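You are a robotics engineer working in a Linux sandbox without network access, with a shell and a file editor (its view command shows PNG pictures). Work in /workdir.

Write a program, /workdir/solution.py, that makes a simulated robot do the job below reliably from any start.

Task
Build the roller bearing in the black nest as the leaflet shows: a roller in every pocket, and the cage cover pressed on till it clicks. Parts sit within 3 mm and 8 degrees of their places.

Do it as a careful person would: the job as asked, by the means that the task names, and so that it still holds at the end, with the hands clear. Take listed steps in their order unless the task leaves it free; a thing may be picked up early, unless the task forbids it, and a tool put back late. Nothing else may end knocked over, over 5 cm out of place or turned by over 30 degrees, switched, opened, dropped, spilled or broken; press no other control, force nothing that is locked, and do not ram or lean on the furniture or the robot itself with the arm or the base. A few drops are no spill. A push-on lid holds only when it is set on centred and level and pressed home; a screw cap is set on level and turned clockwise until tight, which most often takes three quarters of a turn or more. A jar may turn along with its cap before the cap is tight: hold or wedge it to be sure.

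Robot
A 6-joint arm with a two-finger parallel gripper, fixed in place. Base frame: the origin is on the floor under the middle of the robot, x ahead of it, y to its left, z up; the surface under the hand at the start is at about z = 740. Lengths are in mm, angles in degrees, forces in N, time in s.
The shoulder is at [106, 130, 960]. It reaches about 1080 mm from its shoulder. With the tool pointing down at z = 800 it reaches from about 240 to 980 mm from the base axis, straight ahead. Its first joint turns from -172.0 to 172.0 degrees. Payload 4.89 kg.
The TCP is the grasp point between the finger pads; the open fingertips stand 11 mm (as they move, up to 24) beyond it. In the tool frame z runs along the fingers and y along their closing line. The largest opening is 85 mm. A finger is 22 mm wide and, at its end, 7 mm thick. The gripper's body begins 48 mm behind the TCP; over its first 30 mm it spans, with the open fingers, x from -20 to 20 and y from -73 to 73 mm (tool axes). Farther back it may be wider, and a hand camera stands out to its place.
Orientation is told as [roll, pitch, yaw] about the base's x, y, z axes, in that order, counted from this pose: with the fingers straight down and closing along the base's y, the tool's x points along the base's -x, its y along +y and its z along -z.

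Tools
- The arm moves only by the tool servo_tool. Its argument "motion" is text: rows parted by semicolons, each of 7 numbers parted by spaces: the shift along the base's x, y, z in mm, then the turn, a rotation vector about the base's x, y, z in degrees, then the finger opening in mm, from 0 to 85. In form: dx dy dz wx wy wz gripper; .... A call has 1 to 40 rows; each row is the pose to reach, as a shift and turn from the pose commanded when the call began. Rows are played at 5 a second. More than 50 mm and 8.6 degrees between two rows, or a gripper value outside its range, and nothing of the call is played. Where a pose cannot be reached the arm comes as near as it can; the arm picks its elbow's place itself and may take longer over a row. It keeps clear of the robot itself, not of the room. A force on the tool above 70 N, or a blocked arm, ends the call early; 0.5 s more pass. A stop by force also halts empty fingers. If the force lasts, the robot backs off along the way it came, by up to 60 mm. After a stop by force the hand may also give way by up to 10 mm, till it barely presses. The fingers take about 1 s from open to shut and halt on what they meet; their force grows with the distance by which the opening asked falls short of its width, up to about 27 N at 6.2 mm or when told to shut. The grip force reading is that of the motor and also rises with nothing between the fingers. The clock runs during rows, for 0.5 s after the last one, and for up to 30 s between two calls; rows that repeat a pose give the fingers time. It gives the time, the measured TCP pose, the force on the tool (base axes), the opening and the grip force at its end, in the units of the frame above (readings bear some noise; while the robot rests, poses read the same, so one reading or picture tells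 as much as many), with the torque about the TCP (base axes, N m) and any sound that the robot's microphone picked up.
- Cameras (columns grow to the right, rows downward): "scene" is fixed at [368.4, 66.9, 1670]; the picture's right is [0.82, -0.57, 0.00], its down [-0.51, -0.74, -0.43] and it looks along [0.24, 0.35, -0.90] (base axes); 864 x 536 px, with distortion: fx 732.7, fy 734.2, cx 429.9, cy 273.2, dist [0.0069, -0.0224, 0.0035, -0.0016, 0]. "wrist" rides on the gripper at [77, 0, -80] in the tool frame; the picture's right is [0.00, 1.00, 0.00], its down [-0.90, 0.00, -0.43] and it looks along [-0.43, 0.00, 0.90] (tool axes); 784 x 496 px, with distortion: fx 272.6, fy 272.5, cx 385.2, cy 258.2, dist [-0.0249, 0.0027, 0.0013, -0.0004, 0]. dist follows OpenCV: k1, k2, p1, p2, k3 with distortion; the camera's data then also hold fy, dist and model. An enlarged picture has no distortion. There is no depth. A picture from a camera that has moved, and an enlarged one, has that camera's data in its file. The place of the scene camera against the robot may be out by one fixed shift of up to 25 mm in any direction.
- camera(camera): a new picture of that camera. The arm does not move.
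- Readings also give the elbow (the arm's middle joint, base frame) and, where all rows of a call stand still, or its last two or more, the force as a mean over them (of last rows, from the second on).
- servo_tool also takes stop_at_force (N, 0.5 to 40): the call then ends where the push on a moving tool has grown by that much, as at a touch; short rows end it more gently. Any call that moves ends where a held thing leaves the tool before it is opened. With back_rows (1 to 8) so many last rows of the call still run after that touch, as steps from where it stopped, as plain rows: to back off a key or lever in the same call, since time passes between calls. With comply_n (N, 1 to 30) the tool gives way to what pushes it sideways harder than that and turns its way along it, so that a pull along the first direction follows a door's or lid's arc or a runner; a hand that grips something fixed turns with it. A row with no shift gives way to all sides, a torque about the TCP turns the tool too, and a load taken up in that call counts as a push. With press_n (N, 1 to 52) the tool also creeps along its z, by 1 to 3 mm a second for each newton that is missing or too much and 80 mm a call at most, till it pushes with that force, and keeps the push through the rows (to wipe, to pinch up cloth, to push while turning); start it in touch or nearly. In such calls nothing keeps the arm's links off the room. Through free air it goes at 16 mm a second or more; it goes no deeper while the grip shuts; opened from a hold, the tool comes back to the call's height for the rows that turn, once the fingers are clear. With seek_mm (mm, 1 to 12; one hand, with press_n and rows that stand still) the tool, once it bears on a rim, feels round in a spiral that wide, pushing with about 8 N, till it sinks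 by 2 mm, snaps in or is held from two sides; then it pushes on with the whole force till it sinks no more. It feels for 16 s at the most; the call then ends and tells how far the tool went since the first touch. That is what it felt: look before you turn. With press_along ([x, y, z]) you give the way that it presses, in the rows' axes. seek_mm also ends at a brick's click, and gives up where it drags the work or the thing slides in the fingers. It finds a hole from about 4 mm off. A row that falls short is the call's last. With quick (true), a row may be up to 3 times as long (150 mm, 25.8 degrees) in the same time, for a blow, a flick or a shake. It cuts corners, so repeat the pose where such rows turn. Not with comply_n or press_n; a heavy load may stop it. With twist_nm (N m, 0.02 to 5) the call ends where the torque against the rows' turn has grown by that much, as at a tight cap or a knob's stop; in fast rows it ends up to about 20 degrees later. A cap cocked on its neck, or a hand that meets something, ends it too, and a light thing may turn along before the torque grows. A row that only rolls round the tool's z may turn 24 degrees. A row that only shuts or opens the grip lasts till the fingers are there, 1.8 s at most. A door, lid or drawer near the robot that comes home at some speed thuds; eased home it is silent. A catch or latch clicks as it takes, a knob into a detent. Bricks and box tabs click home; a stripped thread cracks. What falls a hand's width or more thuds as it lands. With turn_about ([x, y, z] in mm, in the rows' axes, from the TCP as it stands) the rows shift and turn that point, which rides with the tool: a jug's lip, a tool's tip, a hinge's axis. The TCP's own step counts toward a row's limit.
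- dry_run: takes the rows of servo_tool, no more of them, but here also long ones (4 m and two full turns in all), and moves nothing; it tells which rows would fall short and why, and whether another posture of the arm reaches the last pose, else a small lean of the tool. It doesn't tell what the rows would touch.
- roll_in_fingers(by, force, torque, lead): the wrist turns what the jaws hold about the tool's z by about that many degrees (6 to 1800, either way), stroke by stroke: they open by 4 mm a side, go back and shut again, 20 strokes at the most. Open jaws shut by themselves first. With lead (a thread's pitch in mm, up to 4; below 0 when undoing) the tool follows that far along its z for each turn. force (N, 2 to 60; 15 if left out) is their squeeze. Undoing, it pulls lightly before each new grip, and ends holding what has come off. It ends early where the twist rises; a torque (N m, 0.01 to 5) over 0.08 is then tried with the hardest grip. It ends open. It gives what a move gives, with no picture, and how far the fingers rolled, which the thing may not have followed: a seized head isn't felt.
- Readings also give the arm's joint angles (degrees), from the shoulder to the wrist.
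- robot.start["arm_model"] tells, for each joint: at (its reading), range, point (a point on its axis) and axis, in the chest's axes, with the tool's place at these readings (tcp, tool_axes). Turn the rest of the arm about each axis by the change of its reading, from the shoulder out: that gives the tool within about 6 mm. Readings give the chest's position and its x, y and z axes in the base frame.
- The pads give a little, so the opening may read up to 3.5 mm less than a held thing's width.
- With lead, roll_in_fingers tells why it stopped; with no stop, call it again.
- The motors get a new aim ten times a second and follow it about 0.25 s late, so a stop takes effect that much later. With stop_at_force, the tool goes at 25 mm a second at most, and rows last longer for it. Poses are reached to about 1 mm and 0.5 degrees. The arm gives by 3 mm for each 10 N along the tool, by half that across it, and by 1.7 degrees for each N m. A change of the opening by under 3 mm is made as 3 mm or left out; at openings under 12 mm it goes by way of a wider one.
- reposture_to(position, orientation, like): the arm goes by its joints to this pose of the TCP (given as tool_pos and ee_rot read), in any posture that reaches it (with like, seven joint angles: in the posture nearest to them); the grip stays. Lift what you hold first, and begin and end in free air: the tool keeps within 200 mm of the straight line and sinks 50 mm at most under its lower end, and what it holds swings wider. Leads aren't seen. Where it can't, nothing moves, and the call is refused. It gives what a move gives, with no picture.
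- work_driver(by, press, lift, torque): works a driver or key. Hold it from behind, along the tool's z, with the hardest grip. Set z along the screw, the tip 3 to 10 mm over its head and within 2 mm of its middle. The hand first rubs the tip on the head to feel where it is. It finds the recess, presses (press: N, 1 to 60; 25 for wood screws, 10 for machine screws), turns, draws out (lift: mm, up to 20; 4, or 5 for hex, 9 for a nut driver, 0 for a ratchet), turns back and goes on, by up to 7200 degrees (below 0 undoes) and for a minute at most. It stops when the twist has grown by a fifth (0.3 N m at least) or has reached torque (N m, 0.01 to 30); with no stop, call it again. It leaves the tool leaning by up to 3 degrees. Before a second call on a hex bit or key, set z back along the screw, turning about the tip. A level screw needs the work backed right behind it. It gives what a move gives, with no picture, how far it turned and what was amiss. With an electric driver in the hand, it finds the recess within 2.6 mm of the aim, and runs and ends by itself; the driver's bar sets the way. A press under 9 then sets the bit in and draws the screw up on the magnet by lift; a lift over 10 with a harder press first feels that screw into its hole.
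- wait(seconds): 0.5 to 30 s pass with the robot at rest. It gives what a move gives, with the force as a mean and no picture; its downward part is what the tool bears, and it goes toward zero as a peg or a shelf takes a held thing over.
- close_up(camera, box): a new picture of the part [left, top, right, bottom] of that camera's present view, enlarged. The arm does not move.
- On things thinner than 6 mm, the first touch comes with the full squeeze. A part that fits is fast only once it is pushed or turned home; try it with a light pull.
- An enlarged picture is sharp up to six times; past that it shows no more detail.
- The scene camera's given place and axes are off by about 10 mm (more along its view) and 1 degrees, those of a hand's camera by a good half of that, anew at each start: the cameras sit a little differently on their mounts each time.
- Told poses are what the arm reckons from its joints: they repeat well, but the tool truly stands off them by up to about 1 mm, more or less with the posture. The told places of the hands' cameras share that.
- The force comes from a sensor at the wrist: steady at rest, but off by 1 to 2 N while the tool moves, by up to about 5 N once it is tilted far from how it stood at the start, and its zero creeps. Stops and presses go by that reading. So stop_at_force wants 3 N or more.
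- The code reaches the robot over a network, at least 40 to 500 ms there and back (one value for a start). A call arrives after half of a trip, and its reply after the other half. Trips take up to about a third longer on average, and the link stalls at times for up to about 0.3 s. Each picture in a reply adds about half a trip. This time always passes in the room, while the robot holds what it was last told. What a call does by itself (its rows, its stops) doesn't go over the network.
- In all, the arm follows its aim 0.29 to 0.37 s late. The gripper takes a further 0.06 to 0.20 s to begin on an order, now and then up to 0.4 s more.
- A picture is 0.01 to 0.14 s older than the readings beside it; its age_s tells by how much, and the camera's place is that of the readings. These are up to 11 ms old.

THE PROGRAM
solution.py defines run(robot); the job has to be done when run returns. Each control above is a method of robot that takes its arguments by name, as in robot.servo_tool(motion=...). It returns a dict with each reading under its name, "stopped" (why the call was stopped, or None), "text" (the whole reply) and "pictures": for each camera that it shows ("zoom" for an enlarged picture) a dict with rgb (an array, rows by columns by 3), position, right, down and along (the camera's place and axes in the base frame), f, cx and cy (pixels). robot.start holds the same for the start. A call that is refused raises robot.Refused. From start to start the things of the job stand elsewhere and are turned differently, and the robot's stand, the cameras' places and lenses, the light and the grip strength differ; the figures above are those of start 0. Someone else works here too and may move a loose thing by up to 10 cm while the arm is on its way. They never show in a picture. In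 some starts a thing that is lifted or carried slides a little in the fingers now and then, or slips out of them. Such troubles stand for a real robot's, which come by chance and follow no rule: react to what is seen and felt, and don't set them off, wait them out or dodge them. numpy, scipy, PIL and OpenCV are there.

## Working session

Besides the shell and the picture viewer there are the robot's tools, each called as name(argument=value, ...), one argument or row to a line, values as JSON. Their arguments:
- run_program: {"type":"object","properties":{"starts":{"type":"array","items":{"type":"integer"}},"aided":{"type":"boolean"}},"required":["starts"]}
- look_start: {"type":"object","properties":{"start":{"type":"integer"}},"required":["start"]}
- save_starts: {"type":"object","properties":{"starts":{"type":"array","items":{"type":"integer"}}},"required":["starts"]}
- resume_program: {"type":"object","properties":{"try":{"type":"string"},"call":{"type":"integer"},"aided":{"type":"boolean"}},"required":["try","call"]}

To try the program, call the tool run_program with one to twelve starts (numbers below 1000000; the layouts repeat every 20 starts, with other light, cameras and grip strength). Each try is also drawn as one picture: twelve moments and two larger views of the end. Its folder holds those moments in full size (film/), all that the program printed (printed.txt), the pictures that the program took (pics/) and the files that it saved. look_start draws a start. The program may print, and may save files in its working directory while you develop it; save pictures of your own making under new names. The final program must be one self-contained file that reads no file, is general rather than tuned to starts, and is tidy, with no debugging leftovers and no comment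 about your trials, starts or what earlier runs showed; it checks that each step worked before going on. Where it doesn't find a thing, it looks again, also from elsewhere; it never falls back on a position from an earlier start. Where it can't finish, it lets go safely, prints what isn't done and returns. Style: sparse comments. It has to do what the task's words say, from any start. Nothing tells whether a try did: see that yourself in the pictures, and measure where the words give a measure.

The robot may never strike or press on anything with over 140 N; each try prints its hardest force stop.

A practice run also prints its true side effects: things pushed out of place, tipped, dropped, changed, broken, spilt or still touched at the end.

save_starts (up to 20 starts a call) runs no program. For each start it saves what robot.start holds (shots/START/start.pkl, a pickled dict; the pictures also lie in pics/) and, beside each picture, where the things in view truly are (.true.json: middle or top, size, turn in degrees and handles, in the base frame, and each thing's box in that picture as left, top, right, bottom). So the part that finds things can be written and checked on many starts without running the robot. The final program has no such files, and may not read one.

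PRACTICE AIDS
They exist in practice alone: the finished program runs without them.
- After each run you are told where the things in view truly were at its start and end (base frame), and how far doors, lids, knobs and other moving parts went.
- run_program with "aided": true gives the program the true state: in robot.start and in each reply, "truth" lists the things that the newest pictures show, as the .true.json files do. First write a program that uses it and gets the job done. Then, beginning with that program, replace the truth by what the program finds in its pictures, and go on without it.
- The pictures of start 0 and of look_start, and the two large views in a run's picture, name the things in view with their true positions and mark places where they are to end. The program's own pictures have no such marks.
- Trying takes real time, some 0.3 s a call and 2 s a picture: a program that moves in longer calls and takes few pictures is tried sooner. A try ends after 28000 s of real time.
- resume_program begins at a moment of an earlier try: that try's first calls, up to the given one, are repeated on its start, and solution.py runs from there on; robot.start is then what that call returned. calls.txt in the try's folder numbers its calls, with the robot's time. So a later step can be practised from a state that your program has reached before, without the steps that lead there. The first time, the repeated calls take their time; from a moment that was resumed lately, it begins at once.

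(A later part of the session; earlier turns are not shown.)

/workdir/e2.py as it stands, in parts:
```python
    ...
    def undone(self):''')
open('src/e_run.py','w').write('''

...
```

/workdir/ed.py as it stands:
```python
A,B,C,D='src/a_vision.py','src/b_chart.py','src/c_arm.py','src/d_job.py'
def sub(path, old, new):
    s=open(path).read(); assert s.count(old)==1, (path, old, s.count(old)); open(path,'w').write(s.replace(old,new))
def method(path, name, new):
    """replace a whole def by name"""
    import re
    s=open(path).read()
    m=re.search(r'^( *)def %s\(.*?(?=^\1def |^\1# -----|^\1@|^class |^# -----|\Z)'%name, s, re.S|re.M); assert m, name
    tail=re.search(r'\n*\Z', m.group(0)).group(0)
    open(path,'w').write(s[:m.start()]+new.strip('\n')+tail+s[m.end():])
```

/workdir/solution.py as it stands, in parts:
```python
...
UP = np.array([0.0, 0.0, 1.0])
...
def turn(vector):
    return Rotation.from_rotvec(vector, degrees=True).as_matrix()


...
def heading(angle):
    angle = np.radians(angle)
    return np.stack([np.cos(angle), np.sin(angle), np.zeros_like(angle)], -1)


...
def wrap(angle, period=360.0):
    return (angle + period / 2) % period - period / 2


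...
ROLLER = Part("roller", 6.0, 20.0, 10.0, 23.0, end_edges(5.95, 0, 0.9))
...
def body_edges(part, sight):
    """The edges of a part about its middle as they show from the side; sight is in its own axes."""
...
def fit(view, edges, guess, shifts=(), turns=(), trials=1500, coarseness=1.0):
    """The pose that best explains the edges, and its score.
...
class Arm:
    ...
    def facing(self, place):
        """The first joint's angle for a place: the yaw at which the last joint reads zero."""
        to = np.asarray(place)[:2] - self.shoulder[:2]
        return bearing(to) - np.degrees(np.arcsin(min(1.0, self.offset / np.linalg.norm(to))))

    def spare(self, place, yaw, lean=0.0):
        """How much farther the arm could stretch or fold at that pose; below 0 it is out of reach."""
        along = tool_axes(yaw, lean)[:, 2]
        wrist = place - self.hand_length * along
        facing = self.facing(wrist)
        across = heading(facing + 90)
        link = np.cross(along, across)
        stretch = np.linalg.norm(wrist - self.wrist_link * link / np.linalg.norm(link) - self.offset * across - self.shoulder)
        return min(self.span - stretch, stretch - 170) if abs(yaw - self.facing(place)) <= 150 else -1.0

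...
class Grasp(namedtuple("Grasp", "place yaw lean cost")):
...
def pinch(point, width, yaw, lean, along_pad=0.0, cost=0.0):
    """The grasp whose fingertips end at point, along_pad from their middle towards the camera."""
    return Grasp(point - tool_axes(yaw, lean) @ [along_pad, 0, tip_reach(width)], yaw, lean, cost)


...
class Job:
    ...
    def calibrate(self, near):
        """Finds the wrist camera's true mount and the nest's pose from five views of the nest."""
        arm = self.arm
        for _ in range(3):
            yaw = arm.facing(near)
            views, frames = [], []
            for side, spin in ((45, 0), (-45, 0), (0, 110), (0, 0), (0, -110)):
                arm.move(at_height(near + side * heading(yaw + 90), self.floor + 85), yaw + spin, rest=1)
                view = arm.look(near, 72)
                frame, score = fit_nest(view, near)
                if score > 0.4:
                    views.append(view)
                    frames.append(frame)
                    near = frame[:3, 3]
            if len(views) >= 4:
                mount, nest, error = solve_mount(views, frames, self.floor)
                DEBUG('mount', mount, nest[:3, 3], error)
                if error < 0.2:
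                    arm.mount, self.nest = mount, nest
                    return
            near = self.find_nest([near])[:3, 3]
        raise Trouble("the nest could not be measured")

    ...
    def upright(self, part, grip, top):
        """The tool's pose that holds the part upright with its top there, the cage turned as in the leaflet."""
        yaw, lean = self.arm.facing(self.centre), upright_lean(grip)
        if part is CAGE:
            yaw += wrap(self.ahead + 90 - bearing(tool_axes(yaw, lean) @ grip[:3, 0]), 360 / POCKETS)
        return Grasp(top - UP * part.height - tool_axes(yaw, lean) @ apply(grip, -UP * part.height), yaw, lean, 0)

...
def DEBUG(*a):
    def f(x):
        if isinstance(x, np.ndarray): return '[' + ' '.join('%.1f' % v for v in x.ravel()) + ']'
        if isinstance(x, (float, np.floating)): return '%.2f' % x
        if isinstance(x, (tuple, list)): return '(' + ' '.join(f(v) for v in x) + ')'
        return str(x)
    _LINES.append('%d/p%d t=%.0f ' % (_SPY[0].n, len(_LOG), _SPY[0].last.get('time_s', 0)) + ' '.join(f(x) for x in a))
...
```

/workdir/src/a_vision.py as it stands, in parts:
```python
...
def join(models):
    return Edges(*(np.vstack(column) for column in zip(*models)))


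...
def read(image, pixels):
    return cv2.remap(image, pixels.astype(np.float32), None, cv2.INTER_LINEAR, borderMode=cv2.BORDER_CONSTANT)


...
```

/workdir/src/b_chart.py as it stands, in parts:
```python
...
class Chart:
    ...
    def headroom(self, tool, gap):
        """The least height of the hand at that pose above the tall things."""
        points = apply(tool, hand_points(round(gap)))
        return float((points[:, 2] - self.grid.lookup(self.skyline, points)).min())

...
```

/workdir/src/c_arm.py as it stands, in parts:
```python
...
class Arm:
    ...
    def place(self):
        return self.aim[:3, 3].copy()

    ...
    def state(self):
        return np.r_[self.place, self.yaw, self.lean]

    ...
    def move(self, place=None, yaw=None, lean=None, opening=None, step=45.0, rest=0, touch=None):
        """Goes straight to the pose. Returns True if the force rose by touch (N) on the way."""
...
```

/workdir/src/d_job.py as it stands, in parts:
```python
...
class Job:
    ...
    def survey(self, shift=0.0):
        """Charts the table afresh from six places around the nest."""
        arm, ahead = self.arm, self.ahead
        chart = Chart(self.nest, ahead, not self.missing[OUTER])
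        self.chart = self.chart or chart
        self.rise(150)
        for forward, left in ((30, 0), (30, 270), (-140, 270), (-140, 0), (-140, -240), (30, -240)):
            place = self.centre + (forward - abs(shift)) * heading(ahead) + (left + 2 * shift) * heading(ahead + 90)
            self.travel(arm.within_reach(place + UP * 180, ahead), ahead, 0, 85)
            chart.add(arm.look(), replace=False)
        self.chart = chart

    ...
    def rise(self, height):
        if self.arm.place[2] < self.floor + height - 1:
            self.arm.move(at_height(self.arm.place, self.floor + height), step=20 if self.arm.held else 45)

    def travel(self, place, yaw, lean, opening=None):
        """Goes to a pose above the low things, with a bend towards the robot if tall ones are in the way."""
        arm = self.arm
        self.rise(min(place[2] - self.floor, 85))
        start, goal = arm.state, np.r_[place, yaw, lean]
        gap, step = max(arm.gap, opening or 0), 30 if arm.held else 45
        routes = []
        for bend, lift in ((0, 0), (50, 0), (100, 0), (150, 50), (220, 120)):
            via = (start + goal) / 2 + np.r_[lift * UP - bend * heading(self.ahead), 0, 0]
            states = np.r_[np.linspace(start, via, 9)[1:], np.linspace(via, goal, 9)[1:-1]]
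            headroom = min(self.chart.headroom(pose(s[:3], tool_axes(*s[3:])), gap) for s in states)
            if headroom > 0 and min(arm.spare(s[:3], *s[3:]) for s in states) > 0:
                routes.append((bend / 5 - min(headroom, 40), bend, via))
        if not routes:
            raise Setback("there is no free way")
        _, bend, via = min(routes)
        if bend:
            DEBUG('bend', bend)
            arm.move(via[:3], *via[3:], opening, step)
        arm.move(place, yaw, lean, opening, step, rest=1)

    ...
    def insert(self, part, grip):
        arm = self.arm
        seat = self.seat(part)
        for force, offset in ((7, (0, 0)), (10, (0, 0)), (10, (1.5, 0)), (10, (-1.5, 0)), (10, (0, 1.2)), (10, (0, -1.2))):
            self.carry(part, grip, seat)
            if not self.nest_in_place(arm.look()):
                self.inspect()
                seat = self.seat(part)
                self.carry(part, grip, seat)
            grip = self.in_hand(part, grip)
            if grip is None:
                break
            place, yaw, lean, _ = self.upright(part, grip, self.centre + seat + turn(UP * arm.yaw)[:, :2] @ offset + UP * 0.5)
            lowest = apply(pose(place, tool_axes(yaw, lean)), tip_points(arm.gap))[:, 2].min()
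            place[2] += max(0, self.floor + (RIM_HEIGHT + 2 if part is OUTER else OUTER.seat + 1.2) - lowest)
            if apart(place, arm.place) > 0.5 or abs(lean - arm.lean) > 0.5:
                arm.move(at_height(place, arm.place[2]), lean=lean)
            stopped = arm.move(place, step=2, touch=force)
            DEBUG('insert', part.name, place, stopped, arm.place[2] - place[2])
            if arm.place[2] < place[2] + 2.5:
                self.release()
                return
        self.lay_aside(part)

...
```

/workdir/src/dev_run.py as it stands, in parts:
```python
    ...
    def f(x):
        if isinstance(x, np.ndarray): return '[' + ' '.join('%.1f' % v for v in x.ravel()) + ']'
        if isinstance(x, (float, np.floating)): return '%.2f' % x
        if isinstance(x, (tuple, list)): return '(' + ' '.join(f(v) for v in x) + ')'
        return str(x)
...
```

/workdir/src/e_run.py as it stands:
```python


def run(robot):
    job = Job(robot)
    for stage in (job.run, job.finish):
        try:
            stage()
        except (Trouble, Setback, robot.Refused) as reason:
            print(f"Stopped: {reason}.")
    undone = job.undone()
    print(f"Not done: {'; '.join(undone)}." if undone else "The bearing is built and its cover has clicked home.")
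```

run_program(
  starts=[100,101,102,103,104,105,106,107,108,109],
)

```text
start 100: the program ran to its end; ended at 469 s after 299 calls; force stops 0; side effects: none; picture: runs/018_start100/film.png
truly, at the start (base frame, mm): outer ring middle [521.0, 493.0, 753.0], turned -20.0 degrees; inner ring middle [536.0, 618.0, 753.0], turned 179.0 degrees; brass cage middle [750.0, 460.0, 752.0], turned -164.0 degrees; steel roller middle [507.0, 393.0, 750.0], turned 33.0 degrees; steel roller middle [737.0, 237.0, 750.0], turned -80.0 degrees; steel roller middle [521.0, 342.0, 750.0], turned -32.0 degrees; steel roller middle [776.0, 128.0, 750.0], turned 26.0 degrees; steel roller middle [784.0, 300.0, 750.0], turned -161.0 degrees; steel roller middle [518.0, 162.0, 750.0], turned -60.0 degrees; steel roller middle [772.0, 333.0, 750.0], turned -32.0 degrees; steel roller middle [635.0, 477.0, 750.0], turned 92.0 degrees; steel roller middle [678.0, 57.0, 750.0], turned 4.0 degrees; brass cage cover middle [699.0, 589.0, 760.0], turned -121.0 degrees
truly, at the end (base frame, mm): outer ring middle [637.0, 360.0, 773.0], turned -36.0 degrees; inner ring middle [637.0, 360.0, 773.0], turned 156.0 degrees; brass cage middle [637.0, 361.0, 772.0], turned -172.0 degrees; steel roller middle [616.0, 373.0, 773.0], turned 23.0 degrees; steel roller middle [652.0, 342.0, 773.0], turned -60.0 degrees; steel roller middle [612.0, 357.0, 773.0], turned -35.0 degrees; steel roller middle [636.0, 336.0, 773.0], turned 58.0 degrees; steel roller middle [658.0, 372.0, 773.0], turned -141.0 degrees; steel roller middle [621.0, 342.0, 773.0], turned -30.0 degrees; steel roller middle [661.0, 356.0, 773.0], turned 16.0 degrees; steel roller middle [629.0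, 383.0, 773.0], turned 71.0 degrees; steel roller middle [646.0, 383.0, 773.0], turned 39.0 degrees; brass cage cover middle [637.0, 361.0, 787.0], turned -128.0 degrees; bearing nest middle [637.0, 360.0, 761.0], turned -90.0 degrees; leaflet middle [911.0, 365.0, 873.0], turned -90.0 degrees; ring pedestal middle [699.0, 589.0, 750.0], turned -121.0 degrees
finished 299 []

start 101: the program ran to its end; ended at 452 s after 282 calls; force stops 0; side effects: none; picture: runs/018_start101/film.png
truly, at the start (base frame, mm): outer ring middle [573.0, 720.0, 753.0], turned -175.0 degrees; inner ring middle [651.0, 476.0, 753.0], turned 83.0 degrees; brass cage middle [524.0, 559.0, 752.0], turned -68.0 degrees; steel roller middle [435.0, 443.0, 750.0], turned 88.0 degrees; steel roller middle [523.0, 186.0, 746.0], turned 66.0 degrees; steel roller middle [706.0, 262.0, 750.0], turned -60.0 degrees; steel roller middle [552.0, 110.0, 757.0], turned 157.0 degrees; steel roller middle [450.0, 341.0, 750.0], turned -70.0 degrees; steel roller middle [727.0, 330.0, 750.0], turned -53.0 degrees; steel roller middle [543.0, 448.0, 750.0], turned -142.0 degrees; steel roller middle [587.0, 268.0, 750.0], turned 55.0 degrees; steel roller middle [674.0, 325.0, 750.0], turned 5.0 degrees; brass cage cover middle [662.0, 581.0, 760.0], turned -76.0 degrees
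truly, at the end (base frame, mm): outer ring middle [587.0, 360.0, 773.0], turned 162.0 degrees; inner ring middle [587.0, 360.0, 773.0], turned 74.0 degrees; brass cage middle [587.0, 360.0, 772.0], turned -90.0 degrees; steel roller middle [566.0, 373.0, 773.0], turned 73.0 degrees; steel roller middle [595.0, 383.0, 773.0], turned -55.0 degrees; steel roller middle [608.0, 372.0, 773.0], turned -43.0 degrees; steel roller middle [571.0, 341.0, 773.0], turned 172.0 degrees; steel roller middle [562.0, 356.0, 773.0], turned -68.0 degrees; steel roller middle [603.0, 341.0, 773.0], turned -39.0 degrees; steel roller middle [578.0, 383.0, 773.0], turned 164.0 degrees; steel roller middle [587.0, 336.0, 773.0], turned 36.0 degrees; steel roller middle [611.0, 356.0, 773.0], turned 8.0 degrees; brass cage cover middle [587.0, 360.0, 787.0], turned -91.0 degrees; bearing nest middle [587.0, 360.0, 761.0], turned -90.0 degrees; leaflet middle [857.0, 360.0, 873.0], turned -91.0 degrees; ring pedestal middle [662.0, 581.0, 750.0], turned -76.0 degrees
finished 282 []

start 102: the program ran to its end; ended at 454 s after 271 calls; force stops 0; side effects: none; picture: runs/018_start102/film.png
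truly, at the start (base frame, mm): outer ring middle [706.0, 500.0, 753.0], turned -167.0 degrees; inner ring middle [483.0, 447.0, 753.0], turned -115.0 degrees; brass cage middle [676.0, 718.0, 752.0], turned -6.0 degrees; steel roller middle [756.0, 218.0, 750.0], turned -26.0 degrees; steel roller middle [530.0, 375.0, 750.0], turned -81.0 degrees; steel roller middle [734.0, 38.0, 750.0], turned 86.0 degrees; steel roller middle [737.0, 110.0, 750.0], turned 16.0 degrees; steel roller middle [787.0, 197.0, 750.0], turned -27.0 degrees; steel roller middle [456.0, 194.0, 750.0], turned 107.0 degrees; steel roller middle [807.0, 365.0, 750.0], turned 109.0 degrees; steel roller middle [778.0, 462.0, 750.0], turned 46.0 degrees; steel roller middle [568.0, 247.0, 750.0], turned 35.0 degrees; brass cage cover middle [675.0, 611.0, 760.0], turned -85.0 degrees; bearing nest middle [637.0, 360.0, 761.0], turned -90.0 degrees; roller holder middle [657.0, 170.0, 747.0], turned -90.0 degrees
truly, at the end (base frame, mm): outer ring middle [637.0, 360.0, 773.0], turned -176.0 degrees; inner ring middle [637.0, 360.0, 773.0], turned -132.0 degrees; brass cage middle [637.0, 359.0, 772.0], turned -10.0 degrees; steel roller middle [653.0, 341.0, 773.0], turned -13.0 degrees; steel roller middle [616.0, 372.0, 773.0], turned -83.0 degrees; steel roller middle [614.0, 355.0, 773.0], turned 115.0 degrees; steel roller middle [637.0, 335.0, 773.0], turned 32.0 degrees; steel roller middle [661.0, 355.0, 773.0], turned -18.0 degrees; steel roller middle [629.0, 382.0, 773.0], turned 124.0 degrees; steel roller middle [645.0, 383.0, 773.0], turned 131.0 degrees; steel roller middle [658.0, 372.0, 773.0], turned 45.0 degrees; steel roller middle [621.0, 341.0, 773.0], turned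 45.0 degrees; brass cage cover middle [637.0, 359.0, 787.0], turned -103.0 degrees; bearing nest middle [637.0, 360.0, 761.0], turned -90.0 degrees; leaflet middle [931.0, 360.0, 873.0], turned -90.0 degrees; roller holder middle [657.0, 170.0, 747.0], turned -90.0 degrees
finished 271 []

start 103: the program ran to its end; ended at 448 s after 277 calls; force stops 0; side effects: none; picture: runs/018_start103/film.png
truly, at the start (base frame, mm): outer ring middle [536.0, 436.0, 753.0], turned 91.0 degrees; inner ring middle [509.0, 555.0, 753.0], turned -97.0 degrees; brass cage middle [673.0, 442.0, 752.0], turned -91.0 degrees; steel roller middle [742.0, 463.0, 750.0], turned -135.0 degrees; steel roller middle [387.0, 295.0, 750.0], turned -90.0 degrees; steel roller middle [607.0, 222.0, 750.0], turned 22.0 degrees; steel roller middle [737.0, 389.0, 750.0], turned -7.0 degrees; steel roller middle [556.0, 44.0, 750.0], turned -57.0 degrees; steel roller middle [421.0, 288.0, 750.0], turned -30.0 degrees; steel roller middle [615.0, 479.0, 750.0], turned -176.0 degrees; steel roller middle [731.0, 116.0, 750.0], turned 128.0 degrees; steel roller middle [671.0, 0.0, 750.0], turned 37.0 degrees; brass cage cover middle [672.0, 560.0, 760.0], turned -87.0 degrees; roller holder middle [607.0, 120.0, 747.0], turned -90.0 degrees; bearing nest middle [587.0, 310.0, 761.0], turned -90.0 degrees
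truly, at the end (base frame, mm): outer ring middle [587.0, 310.0, 773.0], turned 79.0 degrees; inner ring middle [587.0, 310.0, 773.0], turned -117.0 degrees; brass cage middle [587.0, 311.0, 772.0], turned -130.0 degrees; steel roller middle [612.0, 307.0, 773.0], turned -138.0 degrees; steel roller middle [566.0, 322.0, 773.0], turned -96.0 degrees; steel roller middle [587.0, 285.0, 773.0], turned -29.0 degrees; steel roller middle [608.0, 323.0, 773.0], turned -22.0 degrees; steel roller middle [572.0, 291.0, 773.0], turned 52.0 degrees; steel roller middle [563.0, 306.0, 773.0], turned -51.0 degrees; steel roller middle [595.0, 333.0, 773.0], turned 173.0 degrees; steel roller middle [603.0, 291.0, 773.0], turned 138.0 degrees; steel roller middle [579.0, 333.0, 773.0], turned 76.0 degrees; brass cage cover middle [587.0, 311.0, 787.0], turned -98.0 degrees; bearing nest middle [587.0, 310.0, 761.0], turned -90.0 degrees; leaflet middle [872.0, 271.0, 873.0], turned -91.0 degrees; roller holder middle [607.0, 120.0, 747.0], turned -90.0 degrees
finished 277 []

start 104: the program ran to its end; ended at 472 s after 278 calls; force stops 0; side effects: none; picture: runs/018_start104/film.png
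truly, at the start (base frame, mm): outer ring middle [412.0, 580.0, 753.0], turned 78.0 degrees; inner ring middle [428.0, 369.0, 753.0], turned 70.0 degrees; brass cage middle [672.0, 478.0, 752.0], turned 21.0 degrees; steel roller middle [440.0, 478.0, 750.0], turned 148.0 degrees; steel roller middle [714.0, 395.0, 750.0], turned -132.0 degrees; steel roller middle [699.0, 156.0, 750.0], turned 174.0 degrees; steel roller middle [544.0, 455.0, 750.0], turned 150.0 degrees; steel roller middle [606.0, 80.0, 750.0], turned 0.0 degrees; steel roller middle [434.0, 313.0, 750.0], turned 40.0 degrees; steel roller middle [488.0, 244.0, 750.0], turned 54.0 degrees; steel roller middle [482.0, 460.0, 750.0], turned 55.0 degrees; steel roller middle [731.0, 307.0, 750.0], turned 141.0 degrees; brass cage cover middle [614.0, 591.0, 760.0], turned -119.0 degrees
truly, at the end (base frame, mm): outer ring middle [587.0, 360.0, 773.0], turned 56.0 degrees; inner ring middle [587.0, 360.0, 773.0], turned 62.0 degrees; brass cage middle [587.0, 359.0, 772.0], turned 30.0 degrees; steel roller middle [596.0, 383.0, 773.0], turned 129.0 degrees; steel roller middle [611.0, 355.0, 773.0], turned -121.0 degrees; steel roller middle [587.0, 335.0, 773.0], turned -169.0 degrees; steel roller middle [579.0, 383.0, 773.0], turned 120.0 degrees; steel roller middle [608.0, 372.0, 773.0], turned 22.0 degrees; steel roller middle [563.0, 355.0, 773.0], turned 32.0 degrees; steel roller middle [571.0, 341.0, 773.0], turned 58.0 degrees; steel roller middle [566.0, 371.0, 773.0], turned 26.0 degrees; steel roller middle [603.0, 341.0, 773.0], turned 140.0 degrees; brass cage cover middle [587.0, 359.0, 787.0], turned -135.0 degrees; bearing nest middle [587.0, 360.0, 761.0], turned -90.0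 degrees; leaflet middle [874.0, 368.0, 873.0], turned -89.0 degrees; ring pedestal middle [614.0, 591.0, 750.0], turned -119.0 degrees
finished 278 []

start 105: the program ran to its end; ended at 431 s after 273 calls; force stops 0; side effects: none; picture: runs/018_start105/film.png
truly, at the start (base frame, mm): outer ring middle [580.0, 691.0, 753.0], turned -171.0 degrees; inner ring middle [670.0, 760.0, 753.0], turned -92.0 degrees; brass cage middle [819.0, 524.0, 752.0], turned -69.0 degrees; steel roller middle [520.0, 273.0, 750.0], turned 98.0 degrees; steel roller middle [832.0, 383.0, 750.0], turned 52.0 degrees; steel roller middle [590.0, 299.0, 750.0], turned 156.0 degrees; steel roller middle [659.0, 108.0, 750.0], turned -28.0 degrees; steel roller middle [790.0, 391.0, 750.0], turned -67.0 degrees; steel roller middle [588.0, 248.0, 750.0], turned -171.0 degrees; steel roller middle [496.0, 186.0, 750.0], turned -154.0 degrees; steel roller middle [801.0, 245.0, 750.0], turned -124.0 degrees; steel roller middle [568.0, 422.0, 750.0], turned -108.0 degrees; brass cage cover middle [749.0, 627.0, 760.0], turned -62.0 degrees; roller holder middle [707.0, 220.0, 747.0], turned -90.0 degrees; bearing nest middle [687.0, 410.0, 761.0], turned -90.0 degrees
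truly, at the end (base frame, mm): outer ring middle [687.0, 410.0, 773.0], turned 167.0 degrees; inner ring middle [687.0, 410.0, 773.0], turned -113.0 degrees; brass cage middle [687.0, 409.0, 772.0], turned -49.0 degrees; steel roller middle [665.0, 421.0, 773.0], turned 93.0 degrees; steel roller middle [708.0, 422.0, 773.0], turned 54.0 degrees; steel roller middle [671.0, 391.0, 773.0], turned 175.0 degrees; steel roller middle [695.0, 433.0, 773.0], turned -15.0 degrees; steel roller middle [711.0, 406.0, 773.0], turned -69.0 degrees; steel roller middle [687.0, 385.0, 773.0], turned -167.0 degrees; steel roller middle [678.0, 433.0, 773.0], turned -144.0 degrees; steel roller middle [702.0, 391.0, 773.0], turned -103.0 degrees; steel roller middle [663.0, 405.0, 773.0], turned -116.0 degrees; brass cage cover middle [687.0, 409.0, 787.0], turned -76.0 degrees; bearing nest middle [687.0, 410.0, 761.0], turned -90.0 degrees; leaflet middle [981.0, 410.0, 873.0], turned -90.0 degrees; ring pedestal middle [749.0, 627.0, 750.0], turned -62.0 degrees
finished 273 []

start 106: the program ran to its end; ended at 421 s after 268 calls; force stops 0; side effects: none; picture: runs/018_start106/film.png
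truly, at the start (base frame, mm): outer ring middle [340.0, 508.0, 753.0], turned -173.0 degrees; inner ring middle [376.0, 723.0, 753.0], turned -4.0 degrees; brass cage middle [646.0, 722.0, 752.0], turned -16.0 degrees; steel roller middle [625.0, 501.0, 750.0], turned 161.0 degrees; steel roller middle [510.0, 474.0, 750.0], turned -169.0 degrees; steel roller middle [730.0, 725.0, 750.0], turned -25.0 degrees; steel roller middle [394.0, 678.0, 750.0], turned 77.0 degrees; steel roller middle [625.0, 431.0, 750.0], turned 179.0 degrees; steel roller middle [572.0, 672.0, 750.0], turned -108.0 degrees; steel roller middle [522.0, 711.0, 750.0], turned 11.0 degrees; steel roller middle [457.0, 744.0, 750.0], turned 103.0 degrees; steel roller middle [793.0, 652.0, 750.0], turned 33.0 degrees; brass cage cover middle [186.0, 633.0, 760.0], turned -16.0 degrees; bearing nest middle [490.0, 587.0, 761.0], turned 0.0 degrees
truly, at the end (base frame, mm): outer ring middle [490.0, 586.0, 773.0], turned -175.0 degrees; inner ring middle [491.0, 587.0, 773.0], turned -20.0 degrees; brass cage middle [491.0, 587.0, 772.0], turned -40.0 degrees; steel roller middle [509.0, 571.0, 773.0], turned 160.0 degrees; steel roller middle [495.0, 563.0, 773.0], turned -162.0 degrees; steel roller middle [478.0, 565.0, 773.0], turned -9.0 degrees; steel roller middle [479.0, 608.0, 773.0], turned 70.0 degrees; steel roller middle [515.0, 587.0, 773.0], turned -173.0 degrees; steel roller middle [509.0, 602.0, 773.0], turned -95.0 degrees; steel roller middle [495.0, 611.0, 773.0], turned 10.0 degrees; steel roller middle [467.0, 595.0, 773.0], turned 73.0 degrees; steel roller middle [467.0, 579.0, 773.0], turned 25.0 degrees; brass cage cover middle [491.0, 587.0, 787.0], turned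 -40.0 degrees; bearing nest middle [490.0, 587.0, 761.0], turned 0.0 degrees; roller holder middle [680.0, 607.0, 747.0], turned 0.0 degrees; leaflet middle [478.0, 880.0, 873.0], turned 0.0 degrees
finished 268 []

start 107: the program ran to its end; ended at 416 s after 283 calls; force stops 0; side effects: none; picture: runs/018_start107/film.png
truly, at the start (base frame, mm): outer ring middle [468.0, 568.0, 753.0], turned 178.0 degrees; inner ring middle [619.0, 412.0, 753.0], turned 117.0 degrees; brass cage middle [707.0, 395.0, 752.0], turned -103.0 degrees; steel roller middle [490.0, 173.0, 750.0], turned 46.0 degrees; steel roller middle [452.0, 276.0, 750.0], turned -51.0 degrees; steel roller middle [555.0, 149.0, 750.0], turned 23.0 degrees; steel roller middle [516.0, -41.0, 750.0], turned -118.0 degrees; steel roller middle [523.0, 157.0, 750.0], turned 90.0 degrees; steel roller middle [717.0, 106.0, 750.0], turned 131.0 degrees; steel roller middle [458.0, 336.0, 750.0], turned -132.0 degrees; steel roller middle [627.0, 346.0, 750.0], turned -106.0 degrees; steel roller middle [698.0, 228.0, 750.0], turned -25.0 degrees; brass cage cover middle [584.0, 582.0, 760.0], turned -53.0 degrees
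truly, at the end (base frame, mm): outer ring middle [587.0, 260.0, 773.0], turned 146.0 degrees; inner ring middle [587.0, 260.0, 773.0], turned 109.0 degrees; brass cage middle [587.0, 260.0, 772.0], turned -130.0 degrees; steel roller middle [563.0, 256.0, 773.0], turned 47.0 degrees; steel roller middle [566.0, 272.0, 773.0], turned -66.0 degrees; steel roller middle [587.0, 236.0, 773.0], turned 108.0 degrees; steel roller middle [609.0, 272.0, 773.0], turned -93.0 degrees; steel roller middle [571.0, 242.0, 773.0], turned 108.0 degrees; steel roller middle [603.0, 241.0, 773.0], turned 138.0 degrees; steel roller middle [579.0, 283.0, 773.0], turned -137.0 degrees; steel roller middle [596.0, 283.0, 773.0], turned -165.0 degrees; steel roller middle [612.0, 256.0, 773.0], turned -20.0 degrees; brass cage cover middle [587.0, 260.0, 787.0], turned -77.0 degrees; bearing nest middle [587.0, 260.0, 761.0], turned -90.0 degrees; leaflet middle [862.0, 331.0, 873.0], turned -90.0 degrees; roller holder middle [607.0, 70.0, 747.0], turned -90.0 degrees
finished 283 []

start 108: the program ran to its end; ended at 440 s after 276 calls; force stops 0; side effects: none; picture: runs/018_start108/film.png
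truly, at the start (base frame, mm): outer ring middle [686.0, 726.0, 753.0], turned -60.0 degrees; inner ring middle [560.0, 407.0, 753.0], turned 72.0 degrees; brass cage middle [540.0, 496.0, 752.0], turned 62.0 degrees; steel roller middle [529.0, 165.0, 750.0], turned -19.0 degrees; steel roller middle [724.0, 53.0, 750.0], turned 178.0 degrees; steel roller middle [632.0, 5.0, 750.0], turned 129.0 degrees; steel roller middle [782.0, 436.0, 750.0], turned 107.0 degrees; steel roller middle [596.0, 242.0, 750.0], turned -18.0 degrees; steel roller middle [671.0, 265.0, 750.0], turned -169.0 degrees; steel roller middle [709.0, 258.0, 750.0], turned -177.0 degrees; steel roller middle [612.0, 203.0, 750.0], turned 89.0 degrees; steel roller middle [553.0, 307.0, 750.0], turned -88.0 degrees; brass cage cover middle [767.0, 585.0, 760.0], turned -94.0 degrees
truly, at the end (base frame, mm): outer ring middle [687.0, 360.0, 773.0], turned -78.0 degrees; inner ring middle [687.0, 360.0, 773.0], turned 60.0 degrees; brass cage middle [688.0, 361.0, 772.0], turned 30.0 degrees; steel roller middle [711.0, 356.0, 773.0], turned 6.0 degrees; steel roller middle [696.0, 383.0, 773.0], turned -144.0 degrees; steel roller middle [679.0, 383.0, 773.0], turned 168.0 degrees; steel roller middle [708.0, 372.0, 773.0], turned 90.0 degrees; steel roller middle [671.0, 341.0, 773.0], turned -14.0 degrees; steel roller middle [688.0, 336.0, 773.0], turned -76.0 degrees; steel roller middle [704.0, 342.0, 773.0], turned -177.0 degrees; steel roller middle [666.0, 373.0, 773.0], turned 95.0 degrees; steel roller middle [663.0, 356.0, 773.0], turned -89.0 degrees; brass cage cover middle [688.0, 361.0, 787.0], turned -105.0 degrees; bearing nest middle [687.0, 360.0, 761.0], turned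 -90.0 degrees; leaflet middle [945.0, 471.0, 873.0], turned -82.0 degrees; ring pedestal middle [767.0, 585.0, 750.0], turned -94.0 degrees
finished 276 []

start 109: the program ran to its end; ended at 397 s after 273 calls; force stops 0; side effects: none; picture: runs/018_start109/film.png
truly, at the start (base frame, mm): outer ring middle [467.0, 624.0, 753.0], turned -147.0 degrees; inner ring middle [603.0, 596.0, 753.0], turned -71.0 degrees; brass cage middle [765.0, 436.0, 752.0], turned 29.0 degrees; steel roller middle [697.0, 560.0, 750.0], turned -12.0 degrees; steel roller middle [433.0, 298.0, 750.0], turned -92.0 degrees; steel roller middle [503.0, 357.0, 750.0], turned -94.0 degrees; steel roller middle [727.0, 337.0, 750.0], turned 133.0 degrees; steel roller middle [776.0, 324.0, 750.0], turned 160.0 degrees; steel roller middle [478.0, 316.0, 750.0], turned -117.0 degrees; steel roller middle [571.0, 73.0, 750.0], turned -130.0 degrees; steel roller middle [720.0, 280.0, 750.0], turned -157.0 degrees; steel roller middle [528.0, 273.0, 750.0], turned 61.0 degrees; brass cage cover middle [701.0, 634.0, 760.0], turned -118.0 degrees; roller holder middle [657.0, 170.0, 747.0], turned -90.0 degrees; bearing nest middle [637.0, 360.0, 761.0], turned -90.0 degrees
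truly, at the end (base frame, mm): outer ring middle [637.0, 360.0, 773.0], turned -171.0 degrees; inner ring middle [637.0, 360.0, 773.0], turned -86.0 degrees; brass cage middle [637.0, 360.0, 772.0], turned 30.0 degrees; steel roller middle [646.0, 383.0, 773.0], turned -62.0 degrees; steel roller middle [637.0, 336.0, 773.0], turned -93.0 degrees; steel roller middle [613.0, 355.0, 773.0], turned -104.0 degrees; steel roller middle [661.0, 356.0, 773.0], turned 152.0 degrees; steel roller middle [658.0, 372.0, 773.0], turned 170.0 degrees; steel roller middle [615.0, 372.0, 773.0], turned -133.0 degrees; steel roller middle [628.0, 383.0, 773.0], turned -106.0 degrees; steel roller middle [653.0, 342.0, 773.0], turned -147.0 degrees; steel roller middle [622.0, 341.0, 773.0], turned 70.0 degrees; brass cage cover middle [637.0, 360.0, 787.0], turned -136.0 degrees; bearing nest middle [637.0, 360.0, 761.0], turned -90.0 degrees; leaflet middle [932.0, 341.0, 873.0], turned -90.0 degrees; roller holder middle [657.0, 170.0, 747.0], turned -90.0 degrees
finished 273 []
```

View /workdir/runs/018_start106/film.png

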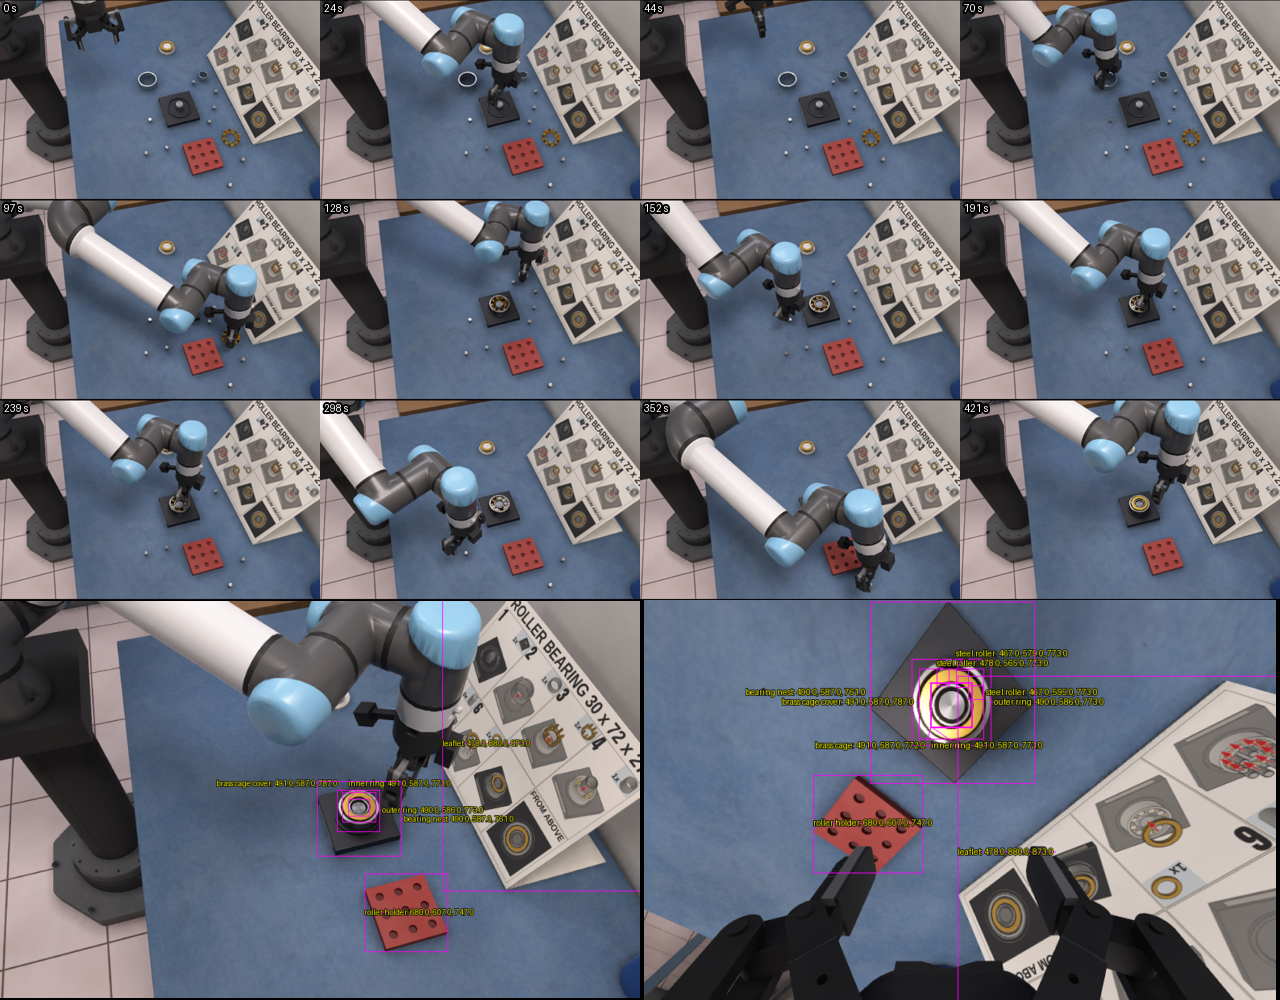

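```bash
cd /workdir; cat > margins.py <<'E'
import sys,re,collections,numpy as np
S=collections.defaultdict(list); ev=[]
for r in sys.argv[1:]:
    s=r.split('start')[1]; part=None
    for l in open(r+'/debug.txt'):
        l=l.rstrip(); w=l.split()
        try: last=float(w[-1].rstrip(')'))
        except: last=None
        tag=s+':'+w[0] if w else ''
        m=re.search(r' (candidate|standing|seated) (outer ring|inner ring|cage|roller|cover) ',l)
        if m:
            S[m[1]+' '+m[2]].append((last,tag)); part=m[2]
            if m[1]=='seated': S['seat dz '+m[2]].append((-abs(float(w[-2].rstrip(']'))),tag))
        elif ' again ' in l: S['again '+part].append((last,tag))
        elif ' nest check' in l: S['nest check'].append((last,tag))
        elif ' nest [' in l: S['nest'].append((last,tag))
        elif ' mount ' in l: S['-mount err'].append((-last,tag))
        elif ' in hand ' in l: S['in hand '+part].append((max(map(float,re.findall(r'\] (0\.\d\d)',l))),tag))
        elif ' choose ' in l and last is not None: S['-cost'].append((-last,tag))
        elif ' pockets ' in l:
            for x in w[-9:]:
                a,b=map(float,x.split('/'))
                if a>(0.42 if b>0.2 else 0.32): S['filled'].append((a,tag))
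                else: S['-empty'].append((-a,tag)); S['empty brass'].append((b,tag))
        if re.search(r'SETBACK|touched|bend|insert.*True|state.*\(|lying|set down',l): ev.append(s+' '+re.sub(r' t=\d+','',l)[:90])
for k in sorted(S):
    v=sorted(S[k]); print('%-20s n=%3d med %.2f low'%(k,len(v),v[len(v)//2][0]),' '.join('%.2f(%s)'%x for x in v[:3]))
print('\n'.join(ev[:40]))
E
python3 margins.py runs/018_start*
```

```text
-cost                n=274 med -0.08 low -45.71(101:226/p94) -20.44(107:256/p105) -20.23(106:49/p22)
-empty               n=450 med -0.18 low -0.26(100:102/p43) -0.25(100:120/p50) -0.25(100:138/p57)
-mount err           n= 10 med -0.08 low -0.11(104:15/p7) -0.10(105:16/p7) -0.09(106:16/p7)
again cage           n= 12 med 0.66 low 0.02(103:56/p25) 0.07(107:54/p25) 0.62(104:54/p25)
again cover          n= 11 med 0.59 low 0.52(103:256/p106) 0.56(105:252/p102) 0.57(104:258/p106)
again inner ring     n= 10 med 0.64 low 0.58(106:73/p32) 0.63(107:80/p36) 0.64(100:71/p32)
again outer ring     n= 10 med 0.59 low 0.54(103:37/p18) 0.55(104:36/p18) 0.56(102:37/p18)
again roller         n= 92 med 0.60 low 0.01(104:107/p46) 0.39(101:229/p95) 0.50(106:177/p74)
candidate cage       n= 14 med 0.80 low 0.62(106:49/p22) 0.69(105:49/p22) 0.75(107:49/p22)
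candidate cover      n= 11 med 0.73 low 0.69(105:246/p99) 0.70(108:249/p101) 0.71(100:246/p99)
candidate inner ring n= 10 med 0.85 low 0.79(109:68/p29) 0.81(100:66/p29) 0.83(102:68/p29)
candidate outer ring n= 10 med 0.95 low 0.82(100:31/p15) 0.88(103:32/p15) 0.89(101:32/p15)
candidate roller     n= 93 med 0.99 low 0.61(102:227/p92) 0.63(109:227/p92) 0.71(102:210/p85)
empty brass          n=450 med 0.90 low 0.60(101:188/p78) 0.60(106:103/p43) 0.60(106:120/p50)
filled               n=450 med 0.67 low 0.47(104:252/p103) 0.47(106:138/p57) 0.47(106:189/p78)
in hand cage         n= 10 med 0.65 low 0.60(106:60/p27) 0.61(104:60/p27) 0.63(105:60/p27)
in hand cover        n= 10 med 0.60 low 0.57(104:264/p108) 0.58(105:258/p104) 0.59(100:284/p115)
in hand inner ring   n= 10 med 0.61 low 0.57(103:88/p38) 0.58(104:78/p34) 0.60(102:79/p34)
in hand outer ring   n= 10 med 0.51 low 0.48(103:43/p20) 0.49(104:42/p20) 0.49(105:43/p20)
in hand roller       n= 91 med 0.58 low 0.43(105:96/p41) 0.45(103:191/p80) 0.45(109:97/p41)
nest                 n= 10 med 0.67 low 0.63(104:5/p2) 0.64(103:6/p2) 0.65(105:6/p2)
nest check           n=283 med 0.67 low 0.31(108:42/p19) 0.39(105:42/p19) 0.41(104:41/p19)
seat dz cage         n= 10 med -0.40 low -1.10(106:67/p29) -0.50(108:73/p31) -0.40(100:66/p29)
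seat dz cover        n= 21 med -0.70 low -3.80(100:259/p104) -1.40(106:259/p106) -1.30(107:274/p112)
seat dz inner ring   n= 10 med -0.40 low -1.10(105:85/p36) -1.00(101:85/p36) -0.50(100:84/p36)
seat dz outer ring   n= 10 med -0.30 low -0.70(105:49/p22) -0.40(100:48/p22) -0.40(103:50/p22)
seated cage          n= 10 med 0.80 low 0.79(104:67/p29) 0.80(100:66/p29) 0.80(103:77/p33)
seated cover         n= 21 med 0.75 low 0.39(100:259/p104) 0.70(105:264/p106) 0.71(100:291/p117)
seated inner ring    n= 10 med 0.74 low 0.69(104:85/p36) 0.69(105:85/p36) 0.70(101:85/p36)
seated outer ring    n= 10 med 0.67 low 0.63(101:49/p22) 0.63(105:49/p22) 0.63(106:49/p22)
standing cage        n= 12 med 0.69 low 0.63(105:52/p24) 0.64(106:52/p24) 0.66(104:52/p24)
standing cover       n= 11 med 0.65 low 0.57(100:249/p101) 0.62(100:275/p112) 0.62(105:249/p101)
standing inner ring  n= 10 med 0.66 low 0.61(106:70/p31) 0.63(100:69/p31) 0.64(107:78/p35)
standing outer ring  n= 10 med 0.63 low 0.61(101:35/p17) 0.62(104:34/p17) 0.62(105:35/p17)
standing roller      n= 92 med 0.62 low 0.21(101:226/p94) 0.50(105:123/p52) 0.50(106:175/p73)
100 255/p102 SETBACK the part slipped out [700.0 588.2 818.8]
101 226/p94 lying [513.7 191.0 746.0] 90.00 155.89 0.35
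101 236/p95 set down [0.0 0.0 0.0]
107 246/p101 insert roller [608.8 272.0 812.4] True 7.38
```

```bash
cd /workdir && cat > e5.py <<'E'
from ed import *
sub(D, '''        self.chart = self.chart or chart
        self.rise(150)
''', '''        self.chart = self.chart or chart
''')
sub(D, '''        routes = []
''', '''        least = min(0.0, self.chart.headroom(arm.aim, gap))
        routes = []
''')
sub(D, 'if headroom > 0 and min(arm.spare', 'if headroom >= least and min(arm.spare')
sub(D, '''            stopped = arm.move(place, step=2, touch=force)
            DEBUG('insert', part.name, place, stopped, arm.place[2] - place[2])
''', '''            arm.move(place, step=2, touch=force)
            DEBUG('insert', part.name, place, bool(arm.reading['stopped']), arm.place[2] - place[2])
''')
sub('src/e_run.py', 'except (Trouble, Setback, robot.Refused) as reason:', 'except Exception as reason:')
E
python3 e5.py; cat > final.sh <<'E'
cat src/a_vision.py src/b_chart.py src/c_arm.py src/d_job.py src/e_run.py | grep -v "DEBUG(" > solution.py
python3 -m py_compile solution.py && python3 - <<'P'
import ast,collections
src=open('solution.py').read(); t=ast.parse(src)
used=collections.Counter()
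for n in ast.walk(t):
    if isinstance(n,ast.Name) and isinstance(n.ctx,ast.Load): used[n.id]+=1
    if isinstance(n,ast.Attribute) and isinstance(n.ctx,ast.Load): used[n.attr]+=1
for n in ast.walk(t):
    names=[]
    if isinstance(n,(ast.FunctionDef,ast.ClassDef)): names=[n.name]
    if isinstance(n,ast.Name) and isinstance(n.ctx,ast.Store): names=[n.id]
    if isinstance(n,ast.Attribute) and isinstance(n.ctx,ast.Store): names=[n.attr]
    if isinstance(n,ast.alias): names=[n.asname or n.name]
    for x in names:
        if not used[x] and x not in('_','__init__'): print('unused',x,n.lineno)
for f in ast.walk(t):
    if isinstance(f,ast.FunctionDef):
        loads={n.id for n in ast.walk(f) if isinstance(n,ast.Name) and isinstance(n.ctx,ast.Load)}
        st={n.id for n in ast.walk(f) if isinstance(n,ast.Name) and isinstance(n.ctx,ast.Store)}|{a.arg for a in f.args.args}
        if st-loads-{'_','self'}: print('local unused',f.name,st-loads-{'_','self'})
L=src.split('\n'); print(len(L),'lines')
for i,l in enumerate(L,1):
    if len(l)>120: print(i,len(l),l.strip())
P
E
sh final.sh
```

```text
1441 lines
535 127 middle, score = fit(view, body_edges(part, sight / np.linalg.norm(sight)), middle, shifts, turns, trials, 1 + (reach > 12))
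665 122 lying = mean(middle.steel, 0, 15) - 1.5 * mean(middle.steel + self.unseen, part.radius + 14, part.radius + 20)
719 125 taken = (self.low.thing + self.middle.thing > 0.5) | self.unseen | (self.from_nest < 0) | (self.skyline > self.table)
780 126 stretch = np.linalg.norm(wrist - self.wrist_link * link / np.linalg.norm(link) - self.offset * across - self.shoulder)
799 125 count = int(max(np.linalg.norm(change[:3]) / step, (np.linalg.norm(change[3:]) + np.linalg.norm(slant)) / 7)) + 1
1042 121 grasps = [Grasp(g.place, facing + wrap(g.yaw - facing), g.lean, g.cost + 0.03 * abs(wrap(g.yaw - facing - spin)))
1084 127 """Finds and picks up a part, with new surveys and other viewpoints as needed. Returns its pose in the tool's frame."""
1198 140 grasps = (pinch(middle - UP * 4.5, width, direction + across + spin, lean, along_pad, cost + abs(along_pad) / 2 + abs(lean) / 2)
1314 123 for force, offset in ((7, (0, 0)), (10, (0, 0)), (10, (1.5, 0)), (10, (-1.5, 0)), (10, (0, 1.2)), (10, (0, -1.2))):
1323 126 place, yaw, lean, _ = self.upright(part, grip, self.centre + seat + turn(UP * arm.yaw)[:, :2] @ offset + UP * 0.5)
1353 126 slid, slid_score = fit(view, edges, guess, [(1 if part is ROLLER else 3) * x, y, 9 * z], [20 * y, 3 * x] + spin, 8000)
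```

```bash
cd /workdir && cat > e6.py <<'E'
from ed import *
sub(B, '''    middle, score = fit(view, body_edges(part, sight / np.linalg.norm(sight)), middle, shifts, turns, trials, 1 + (reach > 12))
''', '''    edges = body_edges(part, sight / np.linalg.norm(sight))
    middle, score = fit(view, edges, middle, shifts, turns, trials, coarseness=2 if reach > 12 else 1)
''')
sub(B, '''            lying = mean(middle.steel, 0, 15) - 1.5 * mean(middle.steel + self.unseen, part.radius + 14, part.radius + 20)
''', '''            around = mean(middle.steel + self.unseen, part.radius + 14, part.radius + 20)
            lying = mean(middle.steel, 0, 15) - 1.5 * around
''')
sub(B, '''        taken = (self.low.thing + self.middle.thing > 0.5) | self.unseen | (self.from_nest < 0) | (self.skyline > self.table)
''', '''        taken = (self.low.thing + self.middle.thing > 0.5) | self.unseen
        taken |= (self.from_nest < 0) | (self.skyline > self.table)
''')
sub(C, '''        facing = self.facing(wrist)
        across = heading(facing + 90)
        link = np.cross(along, across)
        stretch = np.linalg.norm(wrist - self.wrist_link * link / np.linalg.norm(link) - self.offset * across - self.shoulder)
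''', '''        across = heading(self.facing(wrist) + 90)
        link = np.cross(along, across)
        forearm_end = wrist - self.wrist_link * link / np.linalg.norm(link) - self.offset * across
        stretch = np.linalg.norm(forearm_end - self.shoulder)
''')
sub(C, '''            count = int(max(np.linalg.norm(change[:3]) / step, (np.linalg.norm(change[3:]) + np.linalg.norm(slant)) / 7)) + 1
''', '''            angle = np.linalg.norm(change[3:]) + np.linalg.norm(slant)
            count = int(max(np.linalg.norm(change[:3]) / step, angle / 7)) + 1
''')
sub(D, '''        grasps = [Grasp(g.place, facing + wrap(g.yaw - facing), g.lean, g.cost + 0.03 * abs(wrap(g.yaw - facing - spin)))
                  for g in grasps]
''', '''        grasps = [g._replace(yaw=facing + wrap(g.yaw - facing), cost=g.cost + 0.03 * abs(wrap(g.yaw - facing - spin)))
                  for g in grasps]
''')
sub(D, '''"""Finds and picks up a part, with new surveys and other viewpoints as needed. Returns its pose in the tool's frame."""''',
 '''"""Finds and picks up a part, looking again from elsewhere as needed. Returns its pose in the tool's frame."""''')
sub(D, '''            grasps = (pinch(middle - UP * 4.5, width, direction + across + spin, lean, along_pad, cost + abs(along_pad) / 2 + abs(lean) / 2)
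''', '''            grasps = (pinch(middle - UP * 4.5, width, direction + across + spin, lean, along_pad,
                            cost + abs(along_pad) / 2 + abs(lean) / 2)
''')
sub(D, '''        arm = self.arm
        seat = self.seat(part)
        for force, offset in ((7, (0, 0)), (10, (0, 0)), (10, (1.5, 0)), (10, (-1.5, 0)), (10, (0, 1.2)), (10, (0, -1.2))):
''', '''        """Lowers the held part into its seat by touch, with small shifts if it catches."""
        arm = self.arm
        seat = self.seat(part)
        for force, dx, dy in ((7, 0, 0), (10, 0, 0), (10, 1.5, 0), (10, -1.5, 0), (10, 0, 1.2), (10, 0, -1.2)):
''')
sub(D, '''            place, yaw, lean, _ = self.upright(part, grip, self.centre + seat + turn(UP * arm.yaw)[:, :2] @ offset + UP * 0.5)
''', '''            place, yaw, lean, _ = self.upright(part, grip, self.centre + seat + turn(UP * arm.yaw) @ [dx, dy, 0.5])
''')
sub(D, '''        slid, slid_score = fit(view, edges, guess, [(1 if part is ROLLER else 3) * x, y, 9 * z], [20 * y, 3 * x] + spin, 8000)
''', '''        slides = [(1 if part is ROLLER else 3) * x, y, 9 * z]
        slid, slid_score = fit(view, edges, guess, slides, [20 * y, 3 * x] + spin, 8000)
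''')
E
python3 e6.py; sh final.sh; grep -n -i -E "debug|truth|trial[^s]|start [0-9]|open\(|pickle|print" solution.py; grep -n "#" solution.py | grep -v -- "-----"; sed -n '/^class Job/,/getting to know/p' solution.py; tail -14 solution.py; cp solution.py final_v1.py
```

```text
1448 lines
351:    """How well the picture's edges follow the model, from 0 to 1, for each trial pose."""
1445:            print(f"Stopped: {reason}.")
1447:    print(f"Not done: {'; '.join(undone)}." if undone else "The bearing is built and its cover has clicked home.")
25:CARRY_HEIGHT = 39.0  # of a carried part's foot above the nest's floor
121:# Each row is a point on a convex edge with the normals of the two faces that meet there.
172:    depth: float  # how far down the part the fingertips reach
173:    seat: float  # its top above the nest's floor once it is in place
619:        # The skyline is the height of the tall things; away from them it falls far below the table.
855:        # The camera's told place is the finer reading of where the tool stands.
885:                # The grip lies near the fingertips' lower corner, which keeps them off the ground.
910:LYING_LEAN, STANDING_LEAN = -52.0, 38.0  # of the hand as it takes a lying part and stands it up
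911:LYING_SCORE, STANDING_SCORE = 0.18, 0.37  # the least fit that counts as the part
class Job:
    def __init__(self, robot):
        self.robot = robot
        self.arm = Arm(robot)
        self.floor = TABLE_Z + NEST_HEIGHT
        self.nest = self.chart = self.overview = None
        self.ahead = 0.0
        self.missing = {part: POCKETS if part is ROLLER else 1 for part in ORDER}
        self.empty_pockets = []
        self.clicked = False
        self.knocks = 0

    @property
    def centre(self):
        return self.nest[:3, 3].copy()

    @property
    def nest_edges(self):
        return NEST_EDGES if self.missing[OUTER] else join([PLATE_EDGES, moved(OUTER.edges, pose(UP * OUTER.seat))])

    def run(self):
        scene = View(self.robot.start["pictures"]["scene"])
        self.calibrate(self.find_nest(nest_candidates(scene, self.floor))[:3, 3])
        self.ahead = leaflet_side(scene, self.nest)
        self.survey()
        self.inspect()
        for part in ORDER:
            self.install(part)
        self.press_cover()

    def finish(self):
        """Leaves the hand empty and well above the work."""
        self.let_go(next((part for part in ORDER if self.missing[part]), COVER))
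        self.rise(160)

    def undone(self):
        return ([f"{count} x {part.name} to be seated" for part, count in self.missing.items() if count]
                + ["the cover to be pressed till it clicks"] * (not self.clicked))

    # ------------------------------------------------------------ getting to know the table
        seated = roller > np.where(brass > 0.2, 0.42, 0.32)
        self.empty_pockets = [pocket for pocket, empty in zip(pockets, ~seated & (brass > 0.15)) if empty]
        self.missing[ROLLER] = int(np.sum(~seated))


def run(robot):
    job = Job(robot)
    for stage in (job.run, job.finish):
        try:
            stage()
        except Exception as reason:
            print(f"Stopped: {reason}.")
    undone = job.undone()
    print(f"Not done: {'; '.join(undone)}." if undone else "The bearing is built and its cover has clicked home.")
```

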